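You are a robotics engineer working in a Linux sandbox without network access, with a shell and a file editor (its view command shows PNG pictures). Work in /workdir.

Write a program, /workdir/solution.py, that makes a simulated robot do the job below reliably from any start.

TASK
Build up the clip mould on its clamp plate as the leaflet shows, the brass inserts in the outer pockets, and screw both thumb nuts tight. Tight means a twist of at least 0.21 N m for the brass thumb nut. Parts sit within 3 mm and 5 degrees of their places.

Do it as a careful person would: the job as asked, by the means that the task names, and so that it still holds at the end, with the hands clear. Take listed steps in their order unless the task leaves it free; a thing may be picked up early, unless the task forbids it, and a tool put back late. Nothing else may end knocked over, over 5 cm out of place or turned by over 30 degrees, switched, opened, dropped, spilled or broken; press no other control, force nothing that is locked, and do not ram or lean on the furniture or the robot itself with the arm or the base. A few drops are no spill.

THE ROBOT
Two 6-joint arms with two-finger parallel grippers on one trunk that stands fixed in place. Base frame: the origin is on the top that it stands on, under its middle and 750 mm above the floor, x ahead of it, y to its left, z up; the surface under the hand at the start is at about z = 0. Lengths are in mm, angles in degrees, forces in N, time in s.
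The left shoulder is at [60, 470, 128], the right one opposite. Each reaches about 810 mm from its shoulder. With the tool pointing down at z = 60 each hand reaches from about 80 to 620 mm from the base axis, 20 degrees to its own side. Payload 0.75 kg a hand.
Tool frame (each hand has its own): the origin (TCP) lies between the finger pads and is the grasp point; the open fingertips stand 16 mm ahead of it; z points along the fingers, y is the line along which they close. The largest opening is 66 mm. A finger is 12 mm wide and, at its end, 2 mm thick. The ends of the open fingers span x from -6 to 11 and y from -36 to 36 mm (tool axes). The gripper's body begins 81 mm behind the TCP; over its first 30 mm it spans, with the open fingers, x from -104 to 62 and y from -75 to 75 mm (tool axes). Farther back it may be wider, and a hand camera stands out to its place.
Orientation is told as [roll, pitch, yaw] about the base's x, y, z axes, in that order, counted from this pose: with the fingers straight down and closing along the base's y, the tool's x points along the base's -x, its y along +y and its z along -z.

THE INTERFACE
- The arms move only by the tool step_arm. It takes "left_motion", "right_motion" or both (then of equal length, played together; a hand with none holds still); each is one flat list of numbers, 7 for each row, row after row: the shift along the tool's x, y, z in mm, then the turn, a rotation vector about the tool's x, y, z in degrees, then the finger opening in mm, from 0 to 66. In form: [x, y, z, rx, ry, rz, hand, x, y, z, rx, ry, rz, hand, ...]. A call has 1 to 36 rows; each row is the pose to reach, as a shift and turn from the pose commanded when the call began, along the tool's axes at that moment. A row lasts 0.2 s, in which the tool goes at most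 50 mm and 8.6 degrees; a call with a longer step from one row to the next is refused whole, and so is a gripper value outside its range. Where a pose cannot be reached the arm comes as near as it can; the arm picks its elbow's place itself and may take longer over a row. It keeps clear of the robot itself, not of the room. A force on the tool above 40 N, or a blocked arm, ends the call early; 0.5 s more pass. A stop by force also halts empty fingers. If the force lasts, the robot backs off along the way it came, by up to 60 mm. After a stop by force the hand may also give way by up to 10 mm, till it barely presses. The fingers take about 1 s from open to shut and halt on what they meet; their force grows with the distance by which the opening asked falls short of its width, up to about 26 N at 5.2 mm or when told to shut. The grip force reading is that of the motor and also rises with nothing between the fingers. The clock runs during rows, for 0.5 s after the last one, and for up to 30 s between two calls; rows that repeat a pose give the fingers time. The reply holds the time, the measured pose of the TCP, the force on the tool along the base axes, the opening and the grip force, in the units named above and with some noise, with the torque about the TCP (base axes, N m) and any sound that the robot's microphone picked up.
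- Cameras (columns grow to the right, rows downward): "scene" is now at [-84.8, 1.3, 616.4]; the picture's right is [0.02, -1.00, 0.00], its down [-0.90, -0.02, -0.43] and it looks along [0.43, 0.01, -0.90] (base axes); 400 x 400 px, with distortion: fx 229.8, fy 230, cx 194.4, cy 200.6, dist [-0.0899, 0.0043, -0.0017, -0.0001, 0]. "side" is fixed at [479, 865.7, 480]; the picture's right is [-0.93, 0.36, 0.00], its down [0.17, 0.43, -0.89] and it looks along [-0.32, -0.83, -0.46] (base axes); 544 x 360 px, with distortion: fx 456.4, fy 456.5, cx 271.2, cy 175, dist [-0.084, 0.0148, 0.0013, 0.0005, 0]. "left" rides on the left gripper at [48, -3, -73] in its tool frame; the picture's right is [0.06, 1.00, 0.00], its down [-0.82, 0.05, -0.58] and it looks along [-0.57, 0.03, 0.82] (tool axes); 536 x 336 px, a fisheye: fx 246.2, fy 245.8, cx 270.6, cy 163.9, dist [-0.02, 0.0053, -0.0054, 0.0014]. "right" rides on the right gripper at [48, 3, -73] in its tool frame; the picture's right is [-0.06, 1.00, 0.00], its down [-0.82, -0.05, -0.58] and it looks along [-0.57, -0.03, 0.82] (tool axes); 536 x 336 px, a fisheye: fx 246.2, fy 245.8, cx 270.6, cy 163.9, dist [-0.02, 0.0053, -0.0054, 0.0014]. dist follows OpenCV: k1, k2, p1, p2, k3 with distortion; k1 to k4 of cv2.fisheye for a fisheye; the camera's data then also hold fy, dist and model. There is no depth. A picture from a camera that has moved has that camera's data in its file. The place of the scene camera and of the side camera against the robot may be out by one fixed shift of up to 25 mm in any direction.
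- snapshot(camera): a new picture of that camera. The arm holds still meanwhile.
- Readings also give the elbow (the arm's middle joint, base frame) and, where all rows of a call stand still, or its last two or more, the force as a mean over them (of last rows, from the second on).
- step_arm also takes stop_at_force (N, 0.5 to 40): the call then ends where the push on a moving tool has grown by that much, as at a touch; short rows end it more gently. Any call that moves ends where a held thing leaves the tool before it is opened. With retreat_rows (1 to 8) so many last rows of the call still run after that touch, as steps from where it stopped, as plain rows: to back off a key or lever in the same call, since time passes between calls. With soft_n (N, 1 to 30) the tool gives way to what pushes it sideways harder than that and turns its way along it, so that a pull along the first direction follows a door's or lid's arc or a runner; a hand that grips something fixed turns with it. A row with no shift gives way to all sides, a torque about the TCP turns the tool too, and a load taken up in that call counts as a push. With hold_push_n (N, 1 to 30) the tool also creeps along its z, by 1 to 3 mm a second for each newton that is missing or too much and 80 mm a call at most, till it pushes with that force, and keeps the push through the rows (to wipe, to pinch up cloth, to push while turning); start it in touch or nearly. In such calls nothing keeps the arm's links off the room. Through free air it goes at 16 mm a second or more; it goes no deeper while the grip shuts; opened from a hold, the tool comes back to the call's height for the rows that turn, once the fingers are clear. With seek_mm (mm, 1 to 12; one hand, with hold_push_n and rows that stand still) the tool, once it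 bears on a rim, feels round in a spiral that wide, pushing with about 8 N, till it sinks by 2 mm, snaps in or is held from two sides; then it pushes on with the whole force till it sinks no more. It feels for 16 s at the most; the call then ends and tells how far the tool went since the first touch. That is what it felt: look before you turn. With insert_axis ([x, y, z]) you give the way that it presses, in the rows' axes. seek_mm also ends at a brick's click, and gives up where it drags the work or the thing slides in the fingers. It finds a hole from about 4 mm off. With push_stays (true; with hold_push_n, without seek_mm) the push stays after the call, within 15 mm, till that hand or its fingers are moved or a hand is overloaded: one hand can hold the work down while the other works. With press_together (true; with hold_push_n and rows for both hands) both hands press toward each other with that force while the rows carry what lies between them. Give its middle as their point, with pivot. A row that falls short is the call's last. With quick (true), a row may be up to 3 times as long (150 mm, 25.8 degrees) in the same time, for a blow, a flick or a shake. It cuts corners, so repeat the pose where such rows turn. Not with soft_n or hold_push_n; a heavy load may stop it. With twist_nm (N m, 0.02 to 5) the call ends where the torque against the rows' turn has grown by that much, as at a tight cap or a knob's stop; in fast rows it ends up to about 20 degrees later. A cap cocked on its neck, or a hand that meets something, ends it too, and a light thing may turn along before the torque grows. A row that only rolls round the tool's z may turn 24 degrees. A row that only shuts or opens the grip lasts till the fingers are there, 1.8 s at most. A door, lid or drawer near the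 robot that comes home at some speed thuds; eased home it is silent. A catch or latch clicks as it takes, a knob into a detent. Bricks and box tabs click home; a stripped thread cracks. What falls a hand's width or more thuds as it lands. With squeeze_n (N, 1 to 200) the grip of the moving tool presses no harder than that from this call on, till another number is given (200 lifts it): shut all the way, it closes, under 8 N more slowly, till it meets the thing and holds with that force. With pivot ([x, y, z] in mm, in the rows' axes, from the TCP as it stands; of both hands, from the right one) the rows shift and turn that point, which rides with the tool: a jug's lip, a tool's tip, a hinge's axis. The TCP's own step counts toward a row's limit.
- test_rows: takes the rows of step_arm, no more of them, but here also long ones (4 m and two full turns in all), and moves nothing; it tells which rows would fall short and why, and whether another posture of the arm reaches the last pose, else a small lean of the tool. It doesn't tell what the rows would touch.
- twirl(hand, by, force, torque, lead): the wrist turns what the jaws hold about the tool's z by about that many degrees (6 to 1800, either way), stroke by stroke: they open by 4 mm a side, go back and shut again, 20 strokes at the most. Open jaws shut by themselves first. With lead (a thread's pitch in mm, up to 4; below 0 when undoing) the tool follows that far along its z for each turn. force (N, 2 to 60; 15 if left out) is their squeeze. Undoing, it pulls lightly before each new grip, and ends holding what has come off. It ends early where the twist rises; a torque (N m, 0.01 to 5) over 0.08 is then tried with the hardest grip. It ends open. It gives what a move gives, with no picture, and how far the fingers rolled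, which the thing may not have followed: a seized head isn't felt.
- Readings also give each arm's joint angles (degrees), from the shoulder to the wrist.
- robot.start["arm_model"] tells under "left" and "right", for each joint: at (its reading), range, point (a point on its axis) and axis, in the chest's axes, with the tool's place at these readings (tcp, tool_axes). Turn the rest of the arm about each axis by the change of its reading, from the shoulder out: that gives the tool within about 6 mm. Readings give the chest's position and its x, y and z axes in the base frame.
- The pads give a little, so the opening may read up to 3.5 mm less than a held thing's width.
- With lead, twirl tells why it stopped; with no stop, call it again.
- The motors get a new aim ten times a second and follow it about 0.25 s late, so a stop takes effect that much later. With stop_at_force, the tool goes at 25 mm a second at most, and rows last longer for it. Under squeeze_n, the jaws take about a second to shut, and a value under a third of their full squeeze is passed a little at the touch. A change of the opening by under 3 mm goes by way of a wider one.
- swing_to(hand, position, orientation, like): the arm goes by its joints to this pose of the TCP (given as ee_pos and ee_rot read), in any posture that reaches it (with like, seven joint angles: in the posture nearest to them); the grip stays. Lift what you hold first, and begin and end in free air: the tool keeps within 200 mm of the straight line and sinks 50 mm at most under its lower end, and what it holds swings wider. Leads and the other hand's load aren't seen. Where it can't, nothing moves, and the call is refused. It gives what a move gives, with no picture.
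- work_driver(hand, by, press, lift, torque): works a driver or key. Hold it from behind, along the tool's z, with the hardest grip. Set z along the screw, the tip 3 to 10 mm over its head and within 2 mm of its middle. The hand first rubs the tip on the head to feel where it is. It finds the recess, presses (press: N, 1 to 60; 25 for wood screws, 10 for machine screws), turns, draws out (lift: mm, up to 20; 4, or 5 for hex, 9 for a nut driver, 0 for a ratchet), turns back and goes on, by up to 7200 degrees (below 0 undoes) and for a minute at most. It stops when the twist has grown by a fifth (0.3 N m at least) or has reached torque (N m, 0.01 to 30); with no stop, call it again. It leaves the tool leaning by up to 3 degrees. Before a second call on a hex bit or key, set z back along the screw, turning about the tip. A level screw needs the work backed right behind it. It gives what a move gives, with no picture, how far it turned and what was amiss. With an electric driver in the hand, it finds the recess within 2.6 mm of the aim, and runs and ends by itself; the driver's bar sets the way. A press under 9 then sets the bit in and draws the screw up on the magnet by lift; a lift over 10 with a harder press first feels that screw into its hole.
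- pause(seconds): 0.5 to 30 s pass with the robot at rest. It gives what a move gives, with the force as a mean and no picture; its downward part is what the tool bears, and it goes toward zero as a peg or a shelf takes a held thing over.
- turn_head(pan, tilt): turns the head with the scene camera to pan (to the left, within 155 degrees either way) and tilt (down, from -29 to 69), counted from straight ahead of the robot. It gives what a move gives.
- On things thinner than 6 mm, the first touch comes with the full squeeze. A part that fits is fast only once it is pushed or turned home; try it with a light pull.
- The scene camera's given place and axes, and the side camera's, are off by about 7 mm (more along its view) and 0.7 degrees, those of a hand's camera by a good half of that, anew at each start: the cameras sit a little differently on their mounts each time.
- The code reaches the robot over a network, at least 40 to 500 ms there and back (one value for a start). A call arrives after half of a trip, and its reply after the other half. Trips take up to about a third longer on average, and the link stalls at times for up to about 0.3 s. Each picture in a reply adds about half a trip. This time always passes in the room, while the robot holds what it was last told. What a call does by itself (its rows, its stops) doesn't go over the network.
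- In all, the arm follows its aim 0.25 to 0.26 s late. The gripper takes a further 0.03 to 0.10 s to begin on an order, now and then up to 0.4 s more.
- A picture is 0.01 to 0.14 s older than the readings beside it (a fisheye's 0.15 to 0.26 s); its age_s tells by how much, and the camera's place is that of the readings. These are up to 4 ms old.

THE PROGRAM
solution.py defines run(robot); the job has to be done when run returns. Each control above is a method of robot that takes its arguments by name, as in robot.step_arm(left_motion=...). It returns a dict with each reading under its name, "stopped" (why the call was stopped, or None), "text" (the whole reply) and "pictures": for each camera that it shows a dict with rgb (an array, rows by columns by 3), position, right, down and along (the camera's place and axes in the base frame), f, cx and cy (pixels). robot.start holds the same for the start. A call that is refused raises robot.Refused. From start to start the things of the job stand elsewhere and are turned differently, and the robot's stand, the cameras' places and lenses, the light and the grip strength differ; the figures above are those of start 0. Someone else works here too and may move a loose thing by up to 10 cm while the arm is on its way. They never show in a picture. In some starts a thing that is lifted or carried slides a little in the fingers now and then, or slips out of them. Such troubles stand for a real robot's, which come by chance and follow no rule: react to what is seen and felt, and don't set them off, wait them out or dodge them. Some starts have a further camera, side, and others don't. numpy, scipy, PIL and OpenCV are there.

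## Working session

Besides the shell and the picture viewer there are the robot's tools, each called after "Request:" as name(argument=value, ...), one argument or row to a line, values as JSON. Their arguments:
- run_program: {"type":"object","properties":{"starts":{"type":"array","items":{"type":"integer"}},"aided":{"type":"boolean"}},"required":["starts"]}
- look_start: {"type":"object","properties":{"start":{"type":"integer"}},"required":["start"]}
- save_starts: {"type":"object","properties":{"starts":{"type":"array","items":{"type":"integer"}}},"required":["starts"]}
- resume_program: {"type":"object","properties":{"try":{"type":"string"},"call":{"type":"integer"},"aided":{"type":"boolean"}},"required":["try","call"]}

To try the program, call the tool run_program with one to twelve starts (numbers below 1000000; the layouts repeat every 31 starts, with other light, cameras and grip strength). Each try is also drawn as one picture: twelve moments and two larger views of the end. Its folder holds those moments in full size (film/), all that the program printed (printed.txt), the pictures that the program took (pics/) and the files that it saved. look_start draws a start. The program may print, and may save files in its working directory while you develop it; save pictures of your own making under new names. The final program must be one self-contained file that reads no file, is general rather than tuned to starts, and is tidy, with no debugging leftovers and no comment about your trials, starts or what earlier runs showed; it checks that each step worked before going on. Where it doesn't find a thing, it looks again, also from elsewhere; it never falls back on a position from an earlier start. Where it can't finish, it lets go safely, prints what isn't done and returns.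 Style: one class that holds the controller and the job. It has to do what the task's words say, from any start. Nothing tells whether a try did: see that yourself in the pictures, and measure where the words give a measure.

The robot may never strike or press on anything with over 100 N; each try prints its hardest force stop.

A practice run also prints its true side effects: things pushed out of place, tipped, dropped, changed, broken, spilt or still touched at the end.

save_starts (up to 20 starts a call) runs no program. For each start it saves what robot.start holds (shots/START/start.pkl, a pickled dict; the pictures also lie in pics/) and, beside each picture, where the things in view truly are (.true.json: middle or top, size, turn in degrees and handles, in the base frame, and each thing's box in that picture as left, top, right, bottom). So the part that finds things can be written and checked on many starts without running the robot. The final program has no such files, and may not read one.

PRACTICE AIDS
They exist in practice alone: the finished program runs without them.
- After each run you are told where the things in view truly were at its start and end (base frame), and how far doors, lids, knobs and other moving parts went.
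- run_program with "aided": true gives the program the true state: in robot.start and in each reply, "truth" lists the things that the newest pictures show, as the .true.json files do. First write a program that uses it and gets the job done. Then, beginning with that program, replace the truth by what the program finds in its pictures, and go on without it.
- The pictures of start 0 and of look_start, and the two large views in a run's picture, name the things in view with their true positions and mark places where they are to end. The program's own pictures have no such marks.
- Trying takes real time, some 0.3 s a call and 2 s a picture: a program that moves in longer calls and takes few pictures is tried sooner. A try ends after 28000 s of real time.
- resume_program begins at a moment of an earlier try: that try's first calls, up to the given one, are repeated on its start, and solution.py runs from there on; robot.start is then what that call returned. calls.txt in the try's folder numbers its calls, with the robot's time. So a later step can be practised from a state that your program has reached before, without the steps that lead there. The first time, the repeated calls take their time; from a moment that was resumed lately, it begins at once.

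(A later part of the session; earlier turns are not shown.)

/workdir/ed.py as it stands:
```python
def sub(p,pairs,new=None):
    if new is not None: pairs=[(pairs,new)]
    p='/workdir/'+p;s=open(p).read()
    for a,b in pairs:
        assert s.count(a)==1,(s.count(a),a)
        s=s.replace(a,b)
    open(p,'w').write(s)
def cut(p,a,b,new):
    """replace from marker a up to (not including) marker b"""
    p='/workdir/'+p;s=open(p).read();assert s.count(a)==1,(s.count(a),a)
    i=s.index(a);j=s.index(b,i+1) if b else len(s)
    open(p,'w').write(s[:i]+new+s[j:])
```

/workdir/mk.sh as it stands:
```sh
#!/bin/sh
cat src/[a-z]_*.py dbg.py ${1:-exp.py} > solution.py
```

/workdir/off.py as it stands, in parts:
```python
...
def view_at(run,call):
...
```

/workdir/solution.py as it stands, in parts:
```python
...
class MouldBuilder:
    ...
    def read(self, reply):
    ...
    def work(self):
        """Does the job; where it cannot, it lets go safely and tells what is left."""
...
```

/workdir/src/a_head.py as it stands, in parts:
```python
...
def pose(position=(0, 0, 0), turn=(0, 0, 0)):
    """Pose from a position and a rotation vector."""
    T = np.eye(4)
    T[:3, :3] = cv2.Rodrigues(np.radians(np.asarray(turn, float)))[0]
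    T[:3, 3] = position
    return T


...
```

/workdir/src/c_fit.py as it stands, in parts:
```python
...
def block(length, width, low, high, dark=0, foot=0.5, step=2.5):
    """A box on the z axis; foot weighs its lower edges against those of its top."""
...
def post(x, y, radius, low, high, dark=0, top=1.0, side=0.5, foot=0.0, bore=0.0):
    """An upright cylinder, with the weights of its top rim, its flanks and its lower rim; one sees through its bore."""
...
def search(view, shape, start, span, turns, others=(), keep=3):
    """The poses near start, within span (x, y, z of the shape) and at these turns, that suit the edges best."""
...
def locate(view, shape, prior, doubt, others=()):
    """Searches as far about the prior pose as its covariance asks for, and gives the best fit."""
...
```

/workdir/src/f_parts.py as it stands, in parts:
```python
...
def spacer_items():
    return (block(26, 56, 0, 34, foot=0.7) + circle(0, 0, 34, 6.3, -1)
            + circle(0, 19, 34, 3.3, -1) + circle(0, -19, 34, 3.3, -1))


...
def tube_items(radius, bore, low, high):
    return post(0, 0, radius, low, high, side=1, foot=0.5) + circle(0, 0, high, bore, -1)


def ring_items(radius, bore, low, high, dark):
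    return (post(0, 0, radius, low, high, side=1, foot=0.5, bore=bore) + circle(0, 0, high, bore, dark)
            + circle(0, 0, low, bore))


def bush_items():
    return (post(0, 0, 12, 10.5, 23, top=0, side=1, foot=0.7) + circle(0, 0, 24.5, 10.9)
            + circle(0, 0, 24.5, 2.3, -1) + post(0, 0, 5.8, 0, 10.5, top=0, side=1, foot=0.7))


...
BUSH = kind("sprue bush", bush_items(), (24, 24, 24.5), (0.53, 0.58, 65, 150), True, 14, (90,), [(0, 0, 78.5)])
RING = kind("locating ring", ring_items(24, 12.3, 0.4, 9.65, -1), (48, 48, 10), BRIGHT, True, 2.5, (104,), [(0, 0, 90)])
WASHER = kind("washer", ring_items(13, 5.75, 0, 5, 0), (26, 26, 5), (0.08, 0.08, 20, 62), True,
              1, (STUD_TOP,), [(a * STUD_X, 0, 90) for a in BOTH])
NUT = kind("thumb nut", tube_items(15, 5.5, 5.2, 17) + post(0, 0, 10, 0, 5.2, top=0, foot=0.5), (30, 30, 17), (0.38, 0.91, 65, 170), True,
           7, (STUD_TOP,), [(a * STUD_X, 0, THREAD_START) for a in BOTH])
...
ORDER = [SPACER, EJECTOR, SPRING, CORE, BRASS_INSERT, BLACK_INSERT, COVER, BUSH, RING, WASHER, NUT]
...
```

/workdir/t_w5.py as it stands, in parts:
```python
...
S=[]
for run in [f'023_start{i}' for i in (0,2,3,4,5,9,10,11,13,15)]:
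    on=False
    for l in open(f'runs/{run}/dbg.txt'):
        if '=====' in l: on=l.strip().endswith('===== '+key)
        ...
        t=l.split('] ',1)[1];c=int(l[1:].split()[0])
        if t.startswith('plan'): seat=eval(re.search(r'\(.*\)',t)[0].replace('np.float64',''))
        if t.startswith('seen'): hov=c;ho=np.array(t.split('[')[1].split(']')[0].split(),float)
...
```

```bash
cd /workdir && sed -i 's/ring_items(13, 5.75, 0, 5, 0)/ring_items(12.87, 5.7, 0, 5, 0)/' src/f_parts.py && cat > t_w6.py <<'E'
from off import *
import re
def one(key):
    part=[k for k in ORDER if k.name==key][0]
    S=[]
    for run in [f'023_start{i}' for i in (0,2,3,4,5,7,9,10,11,13,15)]:
        on=False
        for l in open(f'runs/{run}/dbg.txt'):
            if '=====' in l: on=l.strip().endswith('===== '+key)
            if not on or not l.startswith('['): continue
            t=l.split('] ',1)[1];c=int(l[1:].split()[0])
            if t.startswith('plan'): seat=eval(re.search(r'\(.*\)',t)[0].replace('np.float64',''))
            if t.startswith('down') and float(t.split('[')[1].split()[2])<2: S.append((run,c+1,seat))
    D=[]
    for run,c,seat in S:
        v=view_at(run,c);T=v.fits[0][3].copy();M=v.fits[-1][3]
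        if v.fits[-1][5]!='sight': continue
        ax=np.cross(T[:3,2],M[:3,2]);T[:3,:3]=pose(turn=np.degrees(ax))[:3,:3]@T[:3,:3]
        r=locate(v,part.shape,T,(2,2,2,.5,.5,.01 if part.round else 1))
        x=-np.cross(M[:3,2],(1,0,0));x/=np.linalg.norm(x);R=np.array([x,np.cross(M[:3,2],x),M[:3,2]])
        D.append([*R@(r.T[:3,3]-(M@pose(seat))[:3,3]),r.share,np.linalg.norm(r.T[:3,3])])
    return f'{key:14} n {len(D)} median {np.median(D,0)} iqr {np.subtract(*np.percentile(D,[75,25],axis=0))[:3]}' if D else key
from multiprocessing import Pool
with Pool(2) as p:
    for r in p.imap(one,[k.name for k in ORDER]): print(r)
E
python t_w6.py
```

```text
spacer         n 22 median [  0.5   -0.12  -1.07   0.7  117.38] iqr [0.3  0.43 0.4 ]
ejector plate
spring         n 22 median [  0.12   0.19  -0.1    0.67 111.38] iqr [0.75 1.16 1.05]
core plate
brass insert   n 22 median [  0.38   0.05  -0.2    0.63 108.14] iqr [0.79 0.4  1.  ]
black insert   n 22 median [  0.43   0.03   0.94   0.66 105.79] iqr [0.74 0.49 4.89]
cover plate
sprue bush     n 10 median [  0.42   0.25  -0.84   0.89 111.6 ] iqr [0.34 0.22 0.49]
locating ring  n 10 median [-0.52 -0.23  1.42  0.66 98.92] iqr [0.28 0.38 0.43]
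washer         n 18 median [ 0.2  -0.06 -0.37  0.54 99.28] iqr [0.77 0.77 1.22]
thumb nut      n 19 median [  0.33   0.1   -1.07   0.83 105.26] iqr [0.43 0.38 0.51]
```

```bash
cd /workdir && python - <<'E'
from ed import *
sub('src/f_parts.py',[('ring_items(24, 12.3, 0.4, 9.65, -1)','ring_items(24.2, 12.4, 0.4, 9.75, -1)'),('ring_items(12.87, 5.7,','ring_items(12.83, 5.7,'),
('tube_items(15, 5.5, 5.2, 17)','tube_items(14.87, 5.45, 5.2, 17)'),('post(0, 0, 12, 10.5, 23, top=0','post(0, 0, 11.92, 10.5, 23, top=0'),('24.5, 10.9)','24.5, 10.83)'),('block(26, 56, 0, 34, foot=0.7)','block(25.8, 55.6, 0, 34, foot=0.7)')])
E
python t_w6.py; python t_wash.py 023_start{3,13,9,0,4,5,10,11,15,2} | grep locat | cut -c1-220
```

```text
spacer         n 22 median [  0.26  -0.12  -0.58   0.73 116.83] iqr [0.28 0.43 0.39]
ejector plate
spring         n 22 median [  0.12   0.19  -0.1    0.67 111.38] iqr [0.75 1.16 1.05]
core plate
brass insert   n 22 median [  0.38   0.05  -0.2    0.63 108.14] iqr [0.79 0.4  1.  ]
black insert   n 22 median [  0.43   0.03   0.94   0.66 105.79] iqr [0.74 0.49 4.89]
cover plate
sprue bush     n 10 median [  0.21   0.25  -0.47   0.9  111.19] iqr [0.35 0.24 0.52]
locating ring  n 10 median [-0.18 -0.22  0.75  0.66 99.68] iqr [0.31 0.37 0.47]
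washer         n 18 median [ 0.08 -0.09 -0.17  0.54 99.07] iqr [0.76 0.78 1.22]
thumb nut      n 19 median [  0.09   0.11  -0.6    0.83 104.93] iqr [0.45 0.41 0.65]
  locati 374:0.90>0.87/0.30 -0.3,0.3,0.2 | 376:0.76>0.77/0.38 -0.2,0.3,-0.1 | 378:0.76>0.81/0.38 0.0,-0.0,-0.2 | 382:0.67>0.71/0.38 0.4,-1.4,-0.5 | 
  locati 376:0.93>0.90/0.32 -0.3,0.3,0.2 | 378:0.77>0.83/0.40 -0.0,0.1,-0.1 | 380:0.80>0.83/0.33 -0.0,0.0,-0.2 | 383:0.67>0.68/0.39* 0.1,-0.6,-0.2 | 
  locati 350:0.84>0.89/0.37 -0.3,0.3,0.1 | 352:0.75>0.79/0.40 0.0,-0.2,-0.1 | 354:0.81>0.84/0.40 0.1,-0.1,-0.1 | 357:0.73>0.71/0.36 0.1,-0.5,-0.2 | 
  locati 352:0.99>0.91/0.31 -0.3,0.3,0.3 | 354:0.74>0.81/0.43 -0.1,0.1,0.1 | 356:0.80>0.83/0.38 0.0,-0.0,-0.1 | 362:0.64>0.67/0.41* 0.0,-0.5,-0.1 | 
  locati 359:0.90>0.87/0.30 -0.3,0.3,0.3 | 362:0.83>0.94/0.37 -0.2,0.3,0.0 | 
  locati 376:0.84>0.89/0.35 -0.5,0.5,0.0 | 378:0.81>0.85/0.33 -0.1,0.1,-0.3 | 380:0.86>0.90/0.31 -0.0,0.1,-0.2 | 383:0.84>0.84/0.25 0.2,-0.4,-0.1 | 
  locati 380:0.86>0.87/0.33 -0.3,0.3,0.2 | 382:0.77>0.79/0.42 -0.0,-0.0,-0.1 | 384:0.76>0.79/0.35 0.1,-0.1,-0.1 | 388:0.55>0.63/0.35* -0.8,0.2,0.1 | 
  locati 386:0.77>0.87/0.36 -0.3,0.3,0.1 | 388:0.77>0.84/0.39 0.1,-0.2,-0.1 | 390:0.76>0.81/0.35 0.1,-0.2,-0.0 | 393:0.83>0.81/0.31 0.1,-0.4,-0.1 | 
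  locati 373:0.90>0.89/0.37 -0.3,0.3,0.1 | 375:0.73>0.81/0.38 0.1,-0.3,-0.1 | 377:0.74>0.78/0.31 0.0,-0.1,-0.1 | 383:0.68>0.67/0.38* 0.1,-0.5,-0.1 | 
  locati 365:0.88>0.93/0.35 -0.2,0.3,0.2 | 367:0.76>0.85/0.35 -0.0,-0.1,-0.1 | 369:0.77>0.82/0.34 0.1,-0.1,-0.0 | 373:0.77>0.77/0.32 -0.0,-0.3,-0.1 | 
  locati 325:0.93>0.94/0.30 -0.3,0.2,0.3 | 327:0.73>0.79/0.40* -0.0,0.1,-0.1 | 329:0.74>0.79/0.37 0.0,0.0,-0.2 | 333:0.67>0.72/0.43* -0.0,-0.3,-0.1 | 
```

```bash
cd /workdir && cat mock.py && (python mock.py 7 12 10 > /tmp/m1.txt 2>&1 & python mock.py 0 6 2 > /tmp/m2.txt 2>&1; wait); cut -c1-220 /tmp/m1.txt /tmp/m2.txt | tail -60
```

```text
"""offline control-flow and planning check with ideal motion and sight"""
import sys,glob,json,pickle,os,time,traceback
os.environ['OMP_NUM_THREADS']='1'
exec(compile(''.join(open(f).read() for f in sorted(glob.glob('/workdir/src/[a-z]_*.py'))),'all','exec'),globals())
cv2.setNumThreads(1);np.set_printoptions(precision=1,suppress=True,linewidth=170,legacy='1.25')
LOG=[]
def say(*a,only=True): only and LOG.append(' '.join(map(str,a)))
def checkpoint(*a,**k): pass
NAMES={'blue spacer block':SPACER,'yellow return spring':SPRING,'thick black washer':WASHER,'brass core insert':BRASS_INSERT,'black core insert':BLACK_INSERT,'red ejector plate':EJECTOR,'pocketed core plate':CORE,'cavity cover plate':COVER,'copper sprue bush':BUSH,'steel locating ring':RING,'brass thumb nut':NUT}
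class Rob:
    class Refused(Exception): pass
    def __init__(s,st): s.start=st
    def turn_head(s,**k): pass
    def snapshot(s,camera): return s.start
_locate=locate
def locate(view,shape,prior,doubt,others=()):
    if view.fisheye and getattr(view,'fake',0): return Record(T=prior,share=.9,count=99,rms=.3,cov=np.eye(6)*.01,stray=0)
    return _locate(view,shape,prior,doubt,others)
_verify=verify
def verify(view,*a,**k): return Record(face=1,shown=1) if getattr(view,'fake',0) else _verify(view,*a,**k)
class M(MouldBuilder):
    n=0;looks=0;least=99
    def band(s,arm,q): return np.zeros(6),np.zeros(6)
    def learn_friction(s,*a): pass
    def play_rows(s,arm,motion,**o):
        s.n+=1;arm.q=arm.aim.copy();arm.opening=max(arm.jaws,getattr(s,'w',0)-1.5)
        assert len(motion)<=36
        if (arm.q<arm.chain.limits[:,0]).any() or (arm.q>arm.chain.limits[:,1]).any(): say('LIMIT',arm.name,arm.q)
        s.reply={arm.name+'_ft_torque':[0,0,.4]}
    def look(s,arm): s.looks+=1;return Record(T=s.camera(arm),fisheye=True,fake=1)
    def take_in(s,*a): pass
    def plan(s,*a): p=MouldBuilder.plan(s,*a);s.w=p.grip.width;return p
    def screw_down(s,x): s.w=30;return MouldBuilder.screw_down(s,x)
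def one(s):
    LOG.clear();t0=time.time()
    st=pickle.load(open(f'/workdir/shots/{s}/start.pkl','rb'));b=M(Rob(st));out={}
    for f in glob.glob(f'/workdir/shots/{s}/pics/*.true.json'):
        for t in json.load(open(f))['things']: out[(t['name'],tuple(t['centre']))]=t
    for t in out.values():
        k=NAMES.get(t['name'])
        if k: b.things.append(Record(kind=k,stance=k.stances[1 if k is WASHER or t['tilt'] else 0],T=upright(*t['centre'][:2],0,t['yaw']),distance=400,misses=[]))
    w=[t.T[:2,3] for t in b.loose(WASHER)]
    if len(w)==2: b.things.append(Record(kind=STAND,stance=STAND.stances[0],T=upright(*np.mean(w,0),0,np.degrees(np.arctan2(*(w[0]-w[1])[::-1]))),distance=400,misses=[]))
    for k in ORDER:
        while len(b.loose(k))<len(k.seats): b.things.append(Record(kind=k,stance=k.stances[0],T=upright(230,-390+50*len(b.things)-850,0,0),distance=400,misses=[]))
    fm=b.find_mould
    def find_mould():
        fm();b.leaflets=[(LEAFLET.stances[0].shape,upright(b.state[54]+245,b.state[55]-25))]
    b.find_mould=find_mould
    try: b.work();r='ok' if not b.loose_nuts else 'FAILED'
    except Exception as e: r=traceback.format_exc()[-500:]
    open(f'/workdir/v/mock{s}.txt','w').write('\n'.join(LOG))
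    odd=[l for l in LOG if any(k in l for k in ('LIMIT','MISHAP')) or l.startswith('plan') and (float(l.split('cost ')[1].split()[0])>8.5 or 'lean 0' not in l)]
    return f"{s} {r} mould {b.state[MOULD][:2].round()} calls {b.n} looks {b.looks} relays {sum(l.startswith('relay') for l in LOG)} {time.time()-t0:.0f}s"+''.join('\n     '+l[:120] for l in list(dict.fromkeys(odd))[:5])
if __name__=='__main__':
    from multiprocessing import Pool
    with Pool(2) as p:
        for r in p.imap(one,[int(x) for x in sys.argv[1:]] or range(31)): print(r,flush=True)
7 ok mould [293.   1.] calls 400 looks 161 relays 5 75s
     plan sprue bush right [195.  -9.] cost 30.1 w 24.0 lean 0 turn 0 (0, 0, 78.5) q 1
     plan sprue bush right [140. -80.] cost 16.3 w 24.0 lean 45 turn 0 (0, 0, 78.5) q 1
12 ok mould [271.   8.] calls 388 looks 157 relays 4 67s
     plan ejector plate left [194. 360.] cost 17.0 w 56.0 lean 45 turn 180 (0, 0, 16) q 0
     plan locating ring right [ 602. -254.] cost 16.9 w 48.0 lean 45 turn 60 (0, 0, 90) q 0
10 ok mould [268.  97.] calls 384 looks 157 relays 4 35s
     plan spacer left [158. 340.] cost 6.8 w 26.0 lean 12 turn 0 (-66.0, 0, 16) q 0
The mould is built up and both thumb nuts are tight.
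The mould is built up and both thumb nuts are tight.
The mould is built up and both thumb nuts are tight.
0 ok mould [278.  -2.] calls 369 looks 153 relays 3 62s
     plan spring left [192. 393.] cost 8.0 w 14.0 lean 12 turn 30 (0, -20, 25.5) q 0
6 ok mould [214. -48.] calls 360 looks 149 relays 2 73s
     plan spring left [ 76. -15.] cost 4.2 w 14.0 lean 12 turn 150 (0, 20, 25.5) q 0
     plan spring left [508. 148.] cost 25.3 w 14.0 lean 45 turn 330 (0, -20, 25.5) q 0
     plan thumb nut right [ 104. -345.] cost 13.1 w 30.0 lean 25 turn 330 (66.0, 0, 104.5) q 0
2 ok mould [282.  -8.] calls 362 looks 149 relays 2 35s
The mould is built up and both thumb nuts are tight.
The mould is built up and both thumb nuts are tight.
The mould is built up and both thumb nuts are tight.
```

```bash
cd /workdir && cat > final.py <<'E'
"""build the clean solution from src/"""
import glob,re,ast,sys
s=''.join(open(f).read() for f in sorted(glob.glob('/workdir/src/[a-z]_*.py')))
s=''.join(l for l in s.splitlines(True) if not re.match(r'\s*(say|checkpoint)\(',l))
s+='\n\ndef run(robot):\n    MouldBuilder(robot).work()\n'
ast.parse(s)
open(sys.argv[1] if len(sys.argv)>1 else '/workdir/solution.py','w').write(s)
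print(len(s.splitlines()),'lines; longest',max(map(len,s.splitlines())))
E
python final.py /tmp/clean.py && python -m pyflakes /tmp/clean.py 2>&1 | head; ./mk.sh
```

```text
1819 lines; longest 142
python3.13: No module named pyflakes
```

Request:
run_program(
  starts=[7,12,33,16,18,19,20,21,22,23,24,25],
)

```text
start 7: the program ran to its end; ended at 1863 s after 799 calls; force stops 0; side effects: none; picture: runs/027_start7/film.png
truly, at the start (base frame, mm): blue spacer block middle [86.0, 269.0, 17.0], turned -129.0 degrees; yellow return spring middle [277.0, 409.0, 12.0], turned -119.0 degrees; thick black washer middle [402.0, -179.0, 16.0], turned -61.0 degrees; blue spacer block middle [231.0, 251.0, 17.0], turned 21.0 degrees; yellow return spring middle [310.0, 255.0, 12.0], turned -76.0 degrees; thick black washer middle [453.0, -270.0, 16.0], turned -61.0 degrees; red ejector plate middle [34.0, 133.0, 29.0], turned -72.0 degrees; pocketed core plate middle [432.0, 224.0, 9.0], turned -93.0 degrees; brass core insert middle [225.0, -206.0, 8.0], turned -96.0 degrees; black core insert middle [305.0, -152.0, 8.0], turned -111.0 degrees; black core insert middle [173.0, -161.0, 8.0], turned -87.0 degrees; brass core insert middle [199.0, -259.0, 8.0], turned -98.0 degrees; cavity cover plate middle [431.0, 44.0, 11.0], turned 88.0 degrees; copper sprue bush middle [195.0, -9.0, 12.0], turned 89.0 degrees; steel locating ring middle [372.0, -100.0, 5.0], turned -24.0 degrees; brass thumb nut middle [334.0, -358.0, 9.0], turned 84.0 degrees
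truly, at the end (base frame, mm): blue spacer block middle [265.0, 66.0, 33.0], turned -90.0 degrees; yellow return spring middle [245.0, 0.0, 38.0], turned 67.0 degrees; thick black washer middle [264.0, 66.0, 92.0], turned 29.0 degrees; blue spacer block middle [265.0, -66.0, 33.0], turned 90.0 degrees; yellow return spring middle [285.0, 0.0, 38.0], turned 113.0 degrees; thick black washer middle [265.0, -65.0, 92.0], turned -31.0 degrees; red ejector plate middle [265.0, 0.0, 45.0], turned -90.0 degrees; pocketed core plate middle [265.0, 0.0, 59.0], turned -90.0 degrees; brass core insert middle [265.0, 41.0, 68.0], turned -90.0 degrees; black core insert middle [265.0, 17.0, 68.0], turned -90.0 degrees; black core insert middle [264.0, -18.0, 68.0], turned -90.0 degrees; brass core insert middle [264.0, -41.0, 68.0], turned -90.0 degrees; cavity cover plate middle [265.0, 0.0, 79.0], turned -90.0 degrees; copper sprue bush middle [265.0, 1.0, 91.0], turned 72.0 degrees; steel locating ring middle [265.0, 1.0, 95.0], turned 13.0 degrees; brass thumb nut middle [265.0, 66.0, 103.0], turned 140.0 degrees
The mould is built up and both thumb nuts are tight.

start 12: the program ran to its end; ended at 1245 s after 687 calls; force stops 0; side effects: none; picture: runs/027_start12/film.png
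truly, at the start (base frame, mm): blue spacer block middle [527.0, 357.0, 17.0], turned -163.0 degrees; yellow return spring middle [364.0, 181.0, 12.0], turned -73.0 degrees; thick black washer middle [438.0, -203.0, 16.0], turned -103.0 degrees; blue spacer block middle [117.0, 101.0, 17.0], turned 56.0 degrees; yellow return spring middle [243.0, 169.0, 12.0], turned -103.0 degrees; thick black washer middle [414.0, -304.0, 16.0], turned -103.0 degrees; red ejector plate middle [194.0, 360.0, 29.0], turned 58.0 degrees; pocketed core plate middle [444.0, 269.0, 9.0], turned -100.0 degrees; brass core insert middle [195.0, -155.0, 8.0], turned 124.0 degrees; black core insert middle [291.0, -173.0, 8.0], turned -106.0 degrees; black core insert middle [351.0, -143.0, 8.0], turned -63.0 degrees; brass core insert middle [344.0, -208.0, 8.0], turned -142.0 degrees; cavity cover plate middle [383.0, -12.0, 11.0], turned 63.0 degrees; copper sprue bush middle [435.0, -390.0, 12.0], turned 159.0 degrees; steel locating ring middle [602.0, -254.0, 5.0], turned 34.0 degrees; brass thumb nut middle [347.0, -362.0, 9.0], turned 78.0 degrees
truly, at the end (base frame, mm): blue spacer block middle [265.0, 66.0, 33.0], turned 90.0 degrees; yellow return spring middle [286.0, 0.0, 38.0], turned -42.0 degrees; thick black washer middle [265.0, 66.0, 92.0], turned 5.0 degrees; blue spacer block middle [265.0, -66.0, 33.0], turned 90.0 degrees; yellow return spring middle [246.0, 0.0, 38.0], turned 138.0 degrees; thick black washer middle [265.0, -66.0, 92.0], turned -54.0 degrees; red ejector plate middle [265.0, 0.0, 45.0], turned 90.0 degrees; pocketed core plate middle [265.0, 0.0, 59.0], turned -90.0 degrees; brass core insert middle [265.0, 42.0, 68.0], turned -90.0 degrees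; black core insert middle [266.0, -16.0, 68.0], turned -90.0 degrees; black core insert middle [265.0, 18.0, 68.0], turned 90.0 degrees; brass core insert middle [265.0, -40.0, 68.0], turned -90.0 degrees; cavity cover plate middle [265.0, 0.0, 79.0], turned 90.0 degrees; copper sprue bush middle [265.0, 1.0, 91.0], turned -139.0 degrees; steel locating ring middle [266.0, 1.0, 95.0], turned -116.0 degrees; brass thumb nut middle [265.0, -66.0, 103.0], turned 74.0 degrees
The mould is built up and both thumb nuts are tight.

start 33: the program ran to its end; ended at 1197 s after 675 calls; force stops 0; side effects: none; picture: runs/027_start33/film.png
truly, at the start (base frame, mm): blue spacer block middle [269.0, 222.0, 17.0], turned -37.0 degrees; yellow return spring middle [440.0, 303.0, 12.0], turned 75.0 degrees; thick black washer middle [406.0, -145.0, 16.0], turned -84.0 degrees; blue spacer block middle [337.0, -64.0, 17.0], turned 154.0 degrees; yellow return spring middle [65.0, 253.0, 12.0], turned 54.0 degrees; thick black washer middle [416.0, -248.0, 16.0], turned -84.0 degrees; red ejector plate middle [163.0, 132.0, 29.0], turned -101.0 degrees; pocketed core plate middle [313.0, 354.0, 9.0], turned -122.0 degrees; brass core insert middle [195.0, -147.0, 8.0], turned 90.0 degrees; black core insert middle [289.0, -160.0, 8.0], turned 14.0 degrees; black core insert middle [221.0, -264.0, 8.0], turned 3.0 degrees; brass core insert middle [345.0, -180.0, 8.0], turned -93.0 degrees; cavity cover plate middle [411.0, 145.0, 11.0], turned -5.0 degrees; copper sprue bush middle [411.0, -345.0, 12.0], turned 58.0 degrees; steel locating ring middle [447.0, -23.0, 5.0], turned 61.0 degrees; brass thumb nut middle [330.0, -340.0, 9.0], turned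 -178.0 degrees
truly, at the end (base frame, mm): blue spacer block middle [265.0, 66.0, 33.0], turned -90.0 degrees; yellow return spring middle [246.0, 0.0, 38.0], turned -68.0 degrees; thick black washer middle [264.0, -66.0, 92.0], turned -24.0 degrees; blue spacer block middle [265.0, -66.0, 33.0], turned 90.0 degrees; yellow return spring middle [284.0, 0.0, 38.0], turned 145.0 degrees; thick black washer middle [265.0, 65.0, 92.0], turned 51.0 degrees; red ejector plate middle [265.0, 0.0, 45.0], turned -90.0 degrees; pocketed core plate middle [265.0, 0.0, 59.0], turned 90.0 degrees; brass core insert middle [265.0, -42.0, 68.0], turned 90.0 degrees; black core insert middle [265.0, -18.0, 68.0], turned 90.0 degrees; black core insert middle [265.0, 16.0, 68.0], turned 90.0 degrees; brass core insert middle [265.0, 40.0, 68.0], turned -90.0 degrees; cavity cover plate middle [265.0, 0.0, 79.0], turned -90.0 degrees; copper sprue bush middle [265.0, 0.0, 91.0], turned 88.0 degrees; steel locating ring middle [265.0, -1.0, 95.0], turned 93.0 degrees; brass thumb nut middle [265.0, -66.0, 103.0], turned -176.0 degrees
The mould is built up and both thumb nuts are tight.

start 16: the program ran to its end; ended at 1217 s after 657 calls; force stops 0; side effects: none; picture: runs/027_start16/film.png
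truly, at the start (base frame, mm): blue spacer block middle [314.0, 413.0, 17.0], turned 16.0 degrees; yellow return spring middle [472.0, 327.0, 12.0], turned -9.0 degrees; thick black washer middle [455.0, -172.0, 16.0], turned -101.0 degrees; blue spacer block middle [188.0, -53.0, 17.0], turned -10.0 degrees; yellow return spring middle [183.0, 79.0, 12.0], turned 138.0 degrees; thick black washer middle [435.0, -274.0, 16.0], turned -101.0 degrees; red ejector plate middle [208.0, 345.0, 29.0], turned 16.0 degrees; pocketed core plate middle [422.0, 201.0, 9.0], turned 52.0 degrees; brass core insert middle [232.0, -141.0, 8.0], turned 110.0 degrees; black core insert middle [289.0, -209.0, 8.0], turned -91.0 degrees; black core insert middle [237.0, -187.0, 8.0], turned -88.0 degrees; brass core insert middle [341.0, -291.0, 8.0], turned 83.0 degrees; cavity cover plate middle [417.0, -37.0, 11.0], turned -28.0 degrees; copper sprue bush middle [345.0, -390.0, 12.0], turned -71.0 degrees; steel locating ring middle [160.0, -196.0, 5.0], turned 96.0 degrees; brass thumb nut middle [172.0, -309.0, 9.0], turned 164.0 degrees
truly, at the end (base frame, mm): blue spacer block middle [265.0, 66.0, 33.0], turned -90.0 degrees; yellow return spring middle [285.0, -1.0, 38.0], turned 15.0 degrees; thick black washer middle [266.0, 66.0, 92.0], turned 6.0 degrees; blue spacer block middle [265.0, -66.0, 33.0], turned 90.0 degrees; yellow return spring middle [246.0, 0.0, 38.0], turned 23.0 degrees; thick black washer middle [264.0, -66.0, 92.0], turned -43.0 degrees; red ejector plate middle [265.0, 0.0, 45.0], turned -90.0 degrees; pocketed core plate middle [265.0, 0.0, 59.0], turned -90.0 degrees; brass core insert middle [264.0, -41.0, 68.0], turned 90.0 degrees;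 black core insert middle [264.0, 16.0, 68.0], turned -90.0 degrees; black core insert middle [264.0, -18.0, 68.0], turned -90.0 degrees; cavity cover plate middle [265.0, 0.0, 79.0], turned -90.0 degrees; copper sprue bush middle [264.0, 0.0, 91.0], turned -41.0 degrees; steel locating ring middle [265.0, 0.0, 95.0], turned 96.0 degrees; brass thumb nut middle [265.0, 66.0, 103.0], turned -146.0 degrees; brass thumb nut middle [265.0, -66.0, 103.0], turned -134.0 degrees
The mould is built up and both thumb nuts are tight.

start 18: the program ran to its end; ended at 1258 s after 666 calls; force stops 0; side effects: none; picture: runs/027_start18/film.png
truly, at the start (base frame, mm): blue spacer block middle [79.0, 309.0, 17.0], turned -124.0 degrees; yellow return spring middle [411.0, 166.0, 12.0], turned 29.0 degrees; thick black washer middle [390.0, -183.0, 16.0], turned -79.0 degrees; blue spacer block middle [110.0, 83.0, 17.0], turned -107.0 degrees; yellow return spring middle [121.0, 192.0, 12.0], turned -98.0 degrees; thick black washer middle [409.0, -285.0, 16.0], turned -79.0 degrees; red ejector plate middle [392.0, 82.0, 29.0], turned -167.0 degrees; pocketed core plate middle [284.0, 189.0, 9.0], turned 176.0 degrees; brass core insert middle [81.0, -89.0, 8.0], turned -82.0 degrees; black core insert middle [259.0, -161.0, 8.0], turned -98.0 degrees; black core insert middle [125.0, -143.0, 8.0], turned 172.0 degrees; brass core insert middle [131.0, -235.0, 8.0], turned -59.0 degrees; cavity cover plate middle [360.0, -59.0, 11.0], turned -91.0 degrees; copper sprue bush middle [94.0, -355.0, 12.0], turned 53.0 degrees; steel locating ring middle [299.0, -395.0, 5.0], turned 37.0 degrees; brass thumb nut middle [166.0, -306.0, 9.0], turned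 -74.0 degrees
truly, at the end (base frame, mm): blue spacer block middle [215.0, 66.0, 33.0], turned -90.0 degrees; yellow return spring middle [196.0, 0.0, 38.0], turned -113.0 degrees; thick black washer middle [215.0, -65.0, 92.0], turned -54.0 degrees; blue spacer block middle [215.0, -66.0, 33.0], turned -90.0 degrees; yellow return spring middle [234.0, 0.0, 38.0], turned -9.0 degrees; thick black washer middle [215.0, 66.0, 92.0], turned -49.0 degrees; red ejector plate middle [215.0, 0.0, 45.0], turned 90.0 degrees; pocketed core plate middle [215.0, 0.0, 59.0], turned 90.0 degrees; brass core insert middle [215.0, -41.0, 68.0], turned -90.0 degrees; black core insert middle [214.0, 17.0, 68.0], turned -90.0 degrees; black core insert middle [215.0, -17.0, 68.0], turned -90.0 degrees; brass core insert middle [214.0, 41.0, 68.0], turned -90.0 degrees; cavity cover plate middle [215.0, 0.0, 79.0], turned -90.0 degrees; copper sprue bush middle [215.0, 1.0, 91.0], turned 84.0 degrees; steel locating ring middle [215.0, 1.0, 95.0], turned 129.0 degrees; brass thumb nut middle [215.0, -66.0, 103.0], turned -106.0 degrees
The mould is built up and both thumb nuts are tight.

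start 19: the program ran to its end; ended at 1545 s after 753 calls; force stops 0; side effects: none; picture: runs/027_start19/film.png
truly, at the start (base frame, mm): blue spacer block middle [130.0, -31.0, 17.0], turned -85.0 degrees; yellow return spring middle [433.0, 239.0, 12.0], turned -15.0 degrees; thick black washer middle [384.0, -61.0, 16.0], turned -103.0 degrees; blue spacer block middle [251.0, 357.0, 17.0], turned -158.0 degrees; yellow return spring middle [41.0, 151.0, 12.0], turned 43.0 degrees; thick black washer middle [361.0, -162.0, 16.0], turned -103.0 degrees; red ejector plate middle [343.0, 270.0, 29.0], turned 13.0 degrees; pocketed core plate middle [355.0, 487.0, 9.0], turned 167.0 degrees; brass core insert middle [199.0, -32.0, 8.0], turned -59.0 degrees; black core insert middle [169.0, 39.0, 8.0], turned -130.0 degrees; black core insert middle [184.0, -165.0, 8.0], turned -122.0 degrees; brass core insert middle [214.0, -113.0, 8.0], turned -56.0 degrees; cavity cover plate middle [406.0, 78.0, 11.0], turned 73.0 degrees; copper sprue bush middle [41.0, -216.0, 12.0], turned -153.0 degrees; steel locating ring middle [182.0, -310.0, 5.0], turned 86.0 degrees; brass thumb nut middle [376.0, -257.0, 9.0], turned -36.0 degrees
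truly, at the end (base frame, mm): blue spacer block middle [265.0, 166.0, 33.0], turned -90.0 degrees; yellow return spring middle [285.0, 99.0, 38.0], turned 18.0 degrees; thick black washer middle [266.0, 166.0, 92.0], turned 15.0 degrees; blue spacer block middle [265.0, 34.0, 33.0], turned 90.0 degrees; yellow return spring middle [246.0, 100.0, 38.0], turned -47.0 degrees; thick black washer middle [266.0, 34.0, 92.0], turned -165.0 degrees; red ejector plate middle [265.0, 100.0, 45.0], turned -90.0 degrees; pocketed core plate middle [265.0, 100.0, 59.0], turned 90.0 degrees; brass core insert middle [265.0, 59.0, 68.0], turned -90.0 degrees; black core insert middle [265.0, 83.0, 68.0], turned -90.0 degrees; black core insert middle [265.0, 117.0, 68.0], turned -90.0 degrees; brass core insert middle [265.0, 141.0, 68.0], turned -90.0 degrees; cavity cover plate middle [265.0, 100.0, 79.0], turned 90.0 degrees; copper sprue bush middle [265.0, 100.0, 91.0], turned -122.0 degrees; steel locating ring middle [265.0, 99.0, 95.0], turned 116.0 degrees; brass thumb nut middle [265.0, 34.0, 103.0], turned 107.0 degrees
The mould is built up and both thumb nuts are tight.

start 20: the program ran to its end; ended at 1381 s after 680 calls; force stops 0; side effects: none; picture: runs/027_start20/film.png
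truly, at the start (base frame, mm): blue spacer block middle [105.0, -131.0, 17.0], turned -119.0 degrees; yellow return spring middle [355.0, 60.0, 12.0], turned 23.0 degrees; thick black washer middle [459.0, -254.0, 16.0], turned -89.0 degrees; blue spacer block middle [112.0, 38.0, 17.0], turned 158.0 degrees; yellow return spring middle [192.0, 113.0, 12.0], turned -174.0 degrees; thick black washer middle [461.0, -358.0, 16.0], turned -89.0 degrees; red ejector plate middle [237.0, 220.0, 29.0], turned 129.0 degrees; pocketed core plate middle [435.0, 292.0, 9.0], turned 81.0 degrees; brass core insert middle [230.0, -207.0, 8.0], turned -105.0 degrees; black core insert middle [378.0, -195.0, 8.0], turned 62.0 degrees; black core insert middle [71.0, -195.0, 8.0], turned 46.0 degrees; brass core insert middle [379.0, -276.0, 8.0], turned -59.0 degrees; cavity cover plate middle [410.0, -63.0, 11.0], turned 90.0 degrees; copper sprue bush middle [520.0, -446.0, 12.0], turned 147.0 degrees; steel locating ring middle [363.0, -383.0, 5.0], turned 46.0 degrees; brass thumb nut middle [115.0, -281.0, 9.0], turned 120.0 degrees
truly, at the end (base frame, mm): blue spacer block middle [265.0, -116.0, 33.0], turned -90.0 degrees; yellow return spring middle [246.0, -51.0, 38.0], turned -98.0 degrees; thick black washer middle [265.0, 17.0, 92.0], turned 28.0 degrees; blue spacer block middle [265.0, 16.0, 33.0], turned 90.0 degrees; yellow return spring middle [285.0, -49.0, 38.0], turned 68.0 degrees; thick black washer middle [265.0, -116.0, 92.0], turned -31.0 degrees; red ejector plate middle [265.0, -50.0, 45.0], turned -90.0 degrees; pocketed core plate middle [265.0, -50.0, 59.0], turned 90.0 degrees; brass core insert middle [265.0, -91.0, 68.0], turned -90.0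 degrees; black core insert middle [266.0, -67.0, 68.0], turned 90.0 degrees; brass core insert middle [266.0, -9.0, 68.0], turned 90.0 degrees; cavity cover plate middle [265.0, -50.0, 79.0], turned 90.0 degrees; copper sprue bush middle [265.0, -50.0, 91.0], turned -154.0 degrees; steel locating ring middle [265.0, -50.0, 95.0], turned 135.0 degrees; brass thumb nut middle [265.0, 16.0, 103.0], turned -29.0 degrees; brass thumb nut middle [265.0, -116.0, 103.0], turned -145.0 degrees
The mould is built up and both thumb nuts are tight.

start 21: the program ran to its end; ended at 1274 s after 692 calls; force stops 0; side effects: none; picture: runs/027_start21/film.png
truly, at the start (base frame, mm): blue spacer block middle [13.0, 186.0, 17.0], turned -124.0 degrees; yellow return spring middle [430.0, 268.0, 12.0], turned 92.0 degrees; thick black washer middle [412.0, -124.0, 16.0], turned -97.0 degrees; blue spacer block middle [121.0, 217.0, 17.0], turned -17.0 degrees; yellow return spring middle [389.0, 203.0, 12.0], turned 151.0 degrees; thick black washer middle [399.0, -227.0, 16.0], turned -97.0 degrees; red ejector plate middle [334.0, 295.0, 29.0], turned -154.0 degrees; pocketed core plate middle [309.0, 461.0, 9.0], turned -32.0 degrees; brass core insert middle [109.0, 7.0, 8.0], turned -55.0 degrees; black core insert middle [268.0, -103.0, 8.0], turned -116.0 degrees; black core insert middle [281.0, -176.0, 8.0], turned -65.0 degrees; brass core insert middle [460.0, -340.0, 8.0], turned -77.0 degrees; cavity cover plate middle [368.0, -38.0, 11.0], turned 1.0 degrees; copper sprue bush middle [347.0, 63.0, 12.0], turned 83.0 degrees; steel locating ring middle [485.0, -238.0, 5.0], turned 173.0 degrees; brass thumb nut middle [296.0, -264.0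, 9.0], turned 154.0 degrees
truly, at the end (base frame, mm): blue spacer block middle [215.0, 116.0, 33.0], turned -90.0 degrees; yellow return spring middle [195.0, 49.0, 38.0], turned -23.0 degrees; thick black washer middle [216.0, 116.0, 92.0], turned 22.0 degrees; blue spacer block middle [215.0, -16.0, 33.0], turned -90.0 degrees; yellow return spring middle [234.0, 49.0, 38.0], turned -178.0 degrees; thick black washer middle [215.0, -16.0, 92.0], turned -38.0 degrees; red ejector plate middle [215.0, 50.0, 45.0], turned 90.0 degrees; pocketed core plate middle [215.0, 50.0, 59.0], turned -90.0 degrees; brass core insert middle [215.0, 9.0, 68.0], turned -90.0 degrees; black core insert middle [215.0, 33.0, 68.0], turned -90.0 degrees; black core insert middle [215.0, 66.0, 68.0], turned -90.0 degrees; brass core insert middle [214.0, 91.0, 68.0], turned -90.0 degrees; cavity cover plate middle [215.0, 50.0, 79.0], turned 90.0 degrees; copper sprue bush middle [215.0, 51.0, 91.0], turned 55.0 degrees; steel locating ring middle [216.0, 51.0, 95.0], turned 113.0 degrees; brass thumb nut middle [215.0, 116.0, 103.0], turned -136.0 degrees
The mould is built up and both thumb nuts are tight.

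start 22: the program ran to its end; ended at 1492 s after 747 calls; force stops 0; side effects: none; picture: runs/027_start22/film.png
truly, at the start (base frame, mm): blue spacer block middle [105.0, 5.0, 17.0], turned 51.0 degrees; yellow return spring middle [242.0, 164.0, 12.0], turned -145.0 degrees; thick black washer middle [424.0, -226.0, 16.0], turned -90.0 degrees; blue spacer block middle [84.0, 135.0, 17.0], turned -6.0 degrees; yellow return spring middle [439.0, 152.0, 12.0], turned -21.0 degrees; thick black washer middle [424.0, -330.0, 16.0], turned -90.0 degrees; red ejector plate middle [239.0, 333.0, 29.0], turned 174.0 degrees; pocketed core plate middle [334.0, 153.0, 9.0], turned 68.0 degrees; brass core insert middle [225.0, -177.0, 8.0], turned 57.0 degrees; black core insert middle [131.0, -170.0, 8.0], turned -111.0 degrees; black core insert middle [40.0, -149.0, 8.0], turned -139.0 degrees; brass core insert middle [189.0, -254.0, 8.0], turned -120.0 degrees; cavity cover plate middle [370.0, -38.0, 11.0], turned -130.0 degrees; copper sprue bush middle [254.0, -255.0, 12.0], turned 23.0 degrees; steel locating ring middle [354.0, -180.0, 5.0], turned -102.0 degrees; brass thumb nut middle [66.0, -325.0, 9.0], turned 106.0 degrees
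truly, at the end (base frame, mm): blue spacer block middle [215.0, -66.0, 33.0], turned 90.0 degrees; yellow return spring middle [195.0, 0.0, 38.0], turned 96.0 degrees; thick black washer middle [214.0, 66.0, 92.0], turned 29.0 degrees; blue spacer block middle [215.0, 66.0, 33.0], turned 90.0 degrees; yellow return spring middle [234.0, -1.0, 38.0], turned -52.0 degrees; thick black washer middle [215.0, -66.0, 92.0], turned -31.0 degrees; red ejector plate middle [215.0, 0.0, 45.0], turned 90.0 degrees; pocketed core plate middle [215.0, 0.0, 59.0], turned 90.0 degrees; brass core insert middle [215.0, 41.0, 68.0], turned -90.0 degrees; black core insert middle [215.0, -17.0, 68.0], turned -90.0 degrees; black core insert middle [214.0, 17.0, 68.0], turned -90.0 degrees; brass core insert middle [215.0, -41.0, 68.0], turned -90.0 degrees; cavity cover plate middle [215.0, 0.0, 79.0], turned -90.0 degrees; copper sprue bush middle [215.0, 1.0, 91.0], turned 24.0 degrees; steel locating ring middle [215.0, 1.0, 95.0], turned -45.0 degrees; brass thumb nut middle [215.0, 66.0, 103.0], turned -60.0 degrees
The mould is built up and both thumb nuts are tight.

start 23: the program ran to its end; ended at 1068 s after 607 calls; force stops 0; side effects: none; picture: runs/027_start23/film.png
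truly, at the start (base frame, mm): blue spacer block middle [149.0, 203.0, 17.0], turned 68.0 degrees; yellow return spring middle [31.0, 239.0, 12.0], turned -131.0 degrees; thick black washer middle [405.0, -181.0, 16.0], turned -104.0 degrees; blue spacer block middle [250.0, 292.0, 17.0], turned -1.0 degrees; yellow return spring middle [210.0, 132.0, 12.0], turned -175.0 degrees; thick black washer middle [379.0, -282.0, 16.0], turned -104.0 degrees; red ejector plate middle [326.0, 156.0, 29.0], turned 96.0 degrees; pocketed core plate middle [422.0, 180.0, 9.0], turned -92.0 degrees; brass core insert middle [116.0, -224.0, 8.0], turned -86.0 degrees; black core insert middle [267.0, -223.0, 8.0], turned -85.0 degrees; black core insert middle [267.0, -314.0, 8.0], turned -86.0 degrees; brass core insert middle [310.0, -154.0, 8.0], turned -98.0 degrees; cavity cover plate middle [363.0, -4.0, 11.0], turned -102.0 degrees; copper sprue bush middle [211.0, -300.0, 12.0], turned 128.0 degrees; steel locating ring middle [141.0, -70.0, 5.0], turned -179.0 degrees; brass thumb nut middle [268.0, -452.0, 9.0], turned -80.0 degrees
truly, at the end (base frame, mm): blue spacer block middle [215.0, 16.0, 33.0], turned 90.0 degrees; yellow return spring middle [236.0, -51.0, 38.0], turned -40.0 degrees; thick black washer middle [215.0, 17.0, 92.0], turned 35.0 degrees; blue spacer block middle [215.0, -116.0, 33.0], turned -90.0 degrees; yellow return spring middle [196.0, -51.0, 38.0], turned 67.0 degrees; thick black washer middle [215.0, -116.0, 92.0], turned -54.0 degrees; red ejector plate middle [215.0, -50.0, 45.0], turned 90.0 degrees; pocketed core plate middle [215.0, -50.0, 59.0], turned -90.0 degrees; brass core insert middle [215.0, -91.0, 68.0], turned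 -89.0 degrees; black core insert middle [215.0, -68.0, 68.0], turned -90.0 degrees; black core insert middle [215.0, -34.0, 68.0], turned -90.0 degrees; brass core insert middle [215.0, -9.0, 68.0], turned -90.0 degrees; cavity cover plate middle [215.0, -50.0, 79.0], turned -90.0 degrees; copper sprue bush middle [216.0, -49.0, 91.0], turned 158.0 degrees; steel locating ring middle [216.0, -49.0, 95.0], turned -89.0 degrees; brass thumb nut middle [215.0, -116.0, 103.0], turned -42.0 degrees
The mould is built up and both thumb nuts are tight.

start 24: the program ran to its end; ended at 1271 s after 660 calls; force stops 0; side effects: none; picture: runs/027_start24/film.png
truly, at the start (base frame, mm): blue spacer block middle [183.0, 200.0, 17.0], turned -71.0 degrees; yellow return spring middle [388.0, 155.0, 12.0], turned 131.0 degrees; thick black washer middle [421.0, -216.0, 16.0], turned -86.0 degrees; blue spacer block middle [242.0, 352.0, 17.0], turned 99.0 degrees; yellow return spring middle [341.0, 388.0, 12.0], turned 36.0 degrees; thick black washer middle [429.0, -319.0, 16.0], turned -86.0 degrees; red ejector plate middle [349.0, 258.0, 29.0], turned -62.0 degrees; pocketed core plate middle [506.0, 314.0, 9.0], turned 110.0 degrees; brass core insert middle [128.0, -155.0, 8.0], turned -111.0 degrees; black core insert middle [307.0, -149.0, 8.0], turned 142.0 degrees; black core insert middle [304.0, -286.0, 8.0], turned 178.0 degrees; brass core insert middle [421.0, -130.0, 8.0], turned -113.0 degrees; cavity cover plate middle [409.0, -52.0, 11.0], turned -3.0 degrees; copper sprue bush middle [451.0, -438.0, 12.0], turned -74.0 degrees; steel locating ring middle [405.0, 64.0, 5.0], turned -109.0 degrees; brass thumb nut middle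 [188.0, -270.0, 9.0], turned -75.0 degrees
truly, at the end (base frame, mm): blue spacer block middle [265.0, 66.0, 33.0], turned -90.0 degrees; yellow return spring middle [284.0, -1.0, 38.0], turned -167.0 degrees; thick black washer middle [265.0, 66.0, 92.0], turned 33.0 degrees; blue spacer block middle [265.0, -66.0, 33.0], turned 90.0 degrees; yellow return spring middle [245.0, -1.0, 38.0], turned -112.0 degrees; thick black washer middle [266.0, -66.0, 92.0], turned -27.0 degrees; red ejector plate middle [265.0, 0.0, 45.0], turned -90.0 degrees; pocketed core plate middle [265.0, 0.0, 59.0], turned 90.0 degrees; brass core insert middle [266.0, -41.0, 68.0], turned -90.0 degrees; black core insert middle [265.0, 17.0, 68.0], turned 90.0 degrees; black core insert middle [265.0, -17.0, 68.0], turned -90.0 degrees; brass core insert middle [265.0, 41.0, 68.0], turned -89.0 degrees; cavity cover plate middle [265.0, 0.0, 79.0], turned 90.0 degrees; copper sprue bush middle [266.0, 0.0, 91.0], turned -14.0 degrees; steel locating ring middle [266.0, 0.0, 95.0], turned -139.0 degrees; brass thumb nut middle [265.0, -66.0, 103.0], turned -96.0 degrees
The mould is built up and both thumb nuts are tight.

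start 25: the program ran to its end; ended at 1228 s after 729 calls; force stops 0; side effects: none; picture: runs/027_start25/film.png
truly, at the start (base frame, mm): blue spacer block middle [323.0, 303.0, 17.0], turned -107.0 degrees; yellow return spring middle [169.0, 137.0, 12.0], turned -8.0 degrees; thick black washer middle [453.0, -142.0, 16.0], turned -101.0 degrees; blue spacer block middle [255.0, 460.0, 17.0], turned -154.0 degrees; yellow return spring middle [265.0, 249.0, 12.0], turned -11.0 degrees; thick black washer middle [433.0, -244.0, 16.0], turned -101.0 degrees; red ejector plate middle [54.0, 198.0, 29.0], turned 82.0 degrees; pocketed core plate middle [428.0, 388.0, 9.0], turned -78.0 degrees; brass core insert middle [175.0, -70.0, 8.0], turned -102.0 degrees; black core insert middle [380.0, -69.0, 8.0], turned -90.0 degrees; black core insert middle [242.0, -142.0, 8.0], turned -139.0 degrees; brass core insert middle [183.0, -134.0, 8.0], turned -101.0 degrees; cavity cover plate middle [427.0, 33.0, 11.0], turned -141.0 degrees; copper sprue bush middle [418.0, 198.0, 12.0], turned -115.0 degrees; steel locating ring middle [123.0, 75.0, 5.0], turned -98.0 degrees; brass thumb nut middle [116.0, -215.0, 9.0], turned -18.0 degrees
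truly, at the end (base frame, mm): blue spacer block middle [265.0, 166.0, 33.0], turned -90.0 degrees; yellow return spring middle [246.0, 99.0, 38.0], turned -127.0 degrees; thick black washer middle [265.0, 167.0, 92.0], turned 7.0 degrees; blue spacer block middle [265.0, 34.0, 33.0], turned 90.0 degrees; yellow return spring middle [285.0, 99.0, 38.0], turned 50.0 degrees; thick black washer middle [265.0, 35.0, 92.0], turned 66.0 degrees; red ejector plate middle [265.0, 100.0, 45.0], turned 90.0 degrees; pocketed core plate middle [265.0, 100.0, 59.0], turned -90.0 degrees; brass core insert middle [266.0, 59.0, 68.0], turned -90.0 degrees; black core insert middle [266.0, 118.0, 68.0], turned -90.0 degrees; black core insert middle [266.0, 84.0, 68.0], turned -90.0 degrees; brass core insert middle [266.0, 142.0, 68.0], turned -90.0 degrees; cavity cover plate middle [265.0, 100.0, 79.0], turned -90.0 degrees; copper sprue bush middle [266.0, 100.0, 91.0], turned -143.0 degrees; steel locating ring middle [266.0, 100.0, 95.0], turned -99.0 degrees; brass thumb nut middle [265.0, 166.0, 103.0], turned -13.0 degrees
The mould is built up and both thumb nuts are tight.
```

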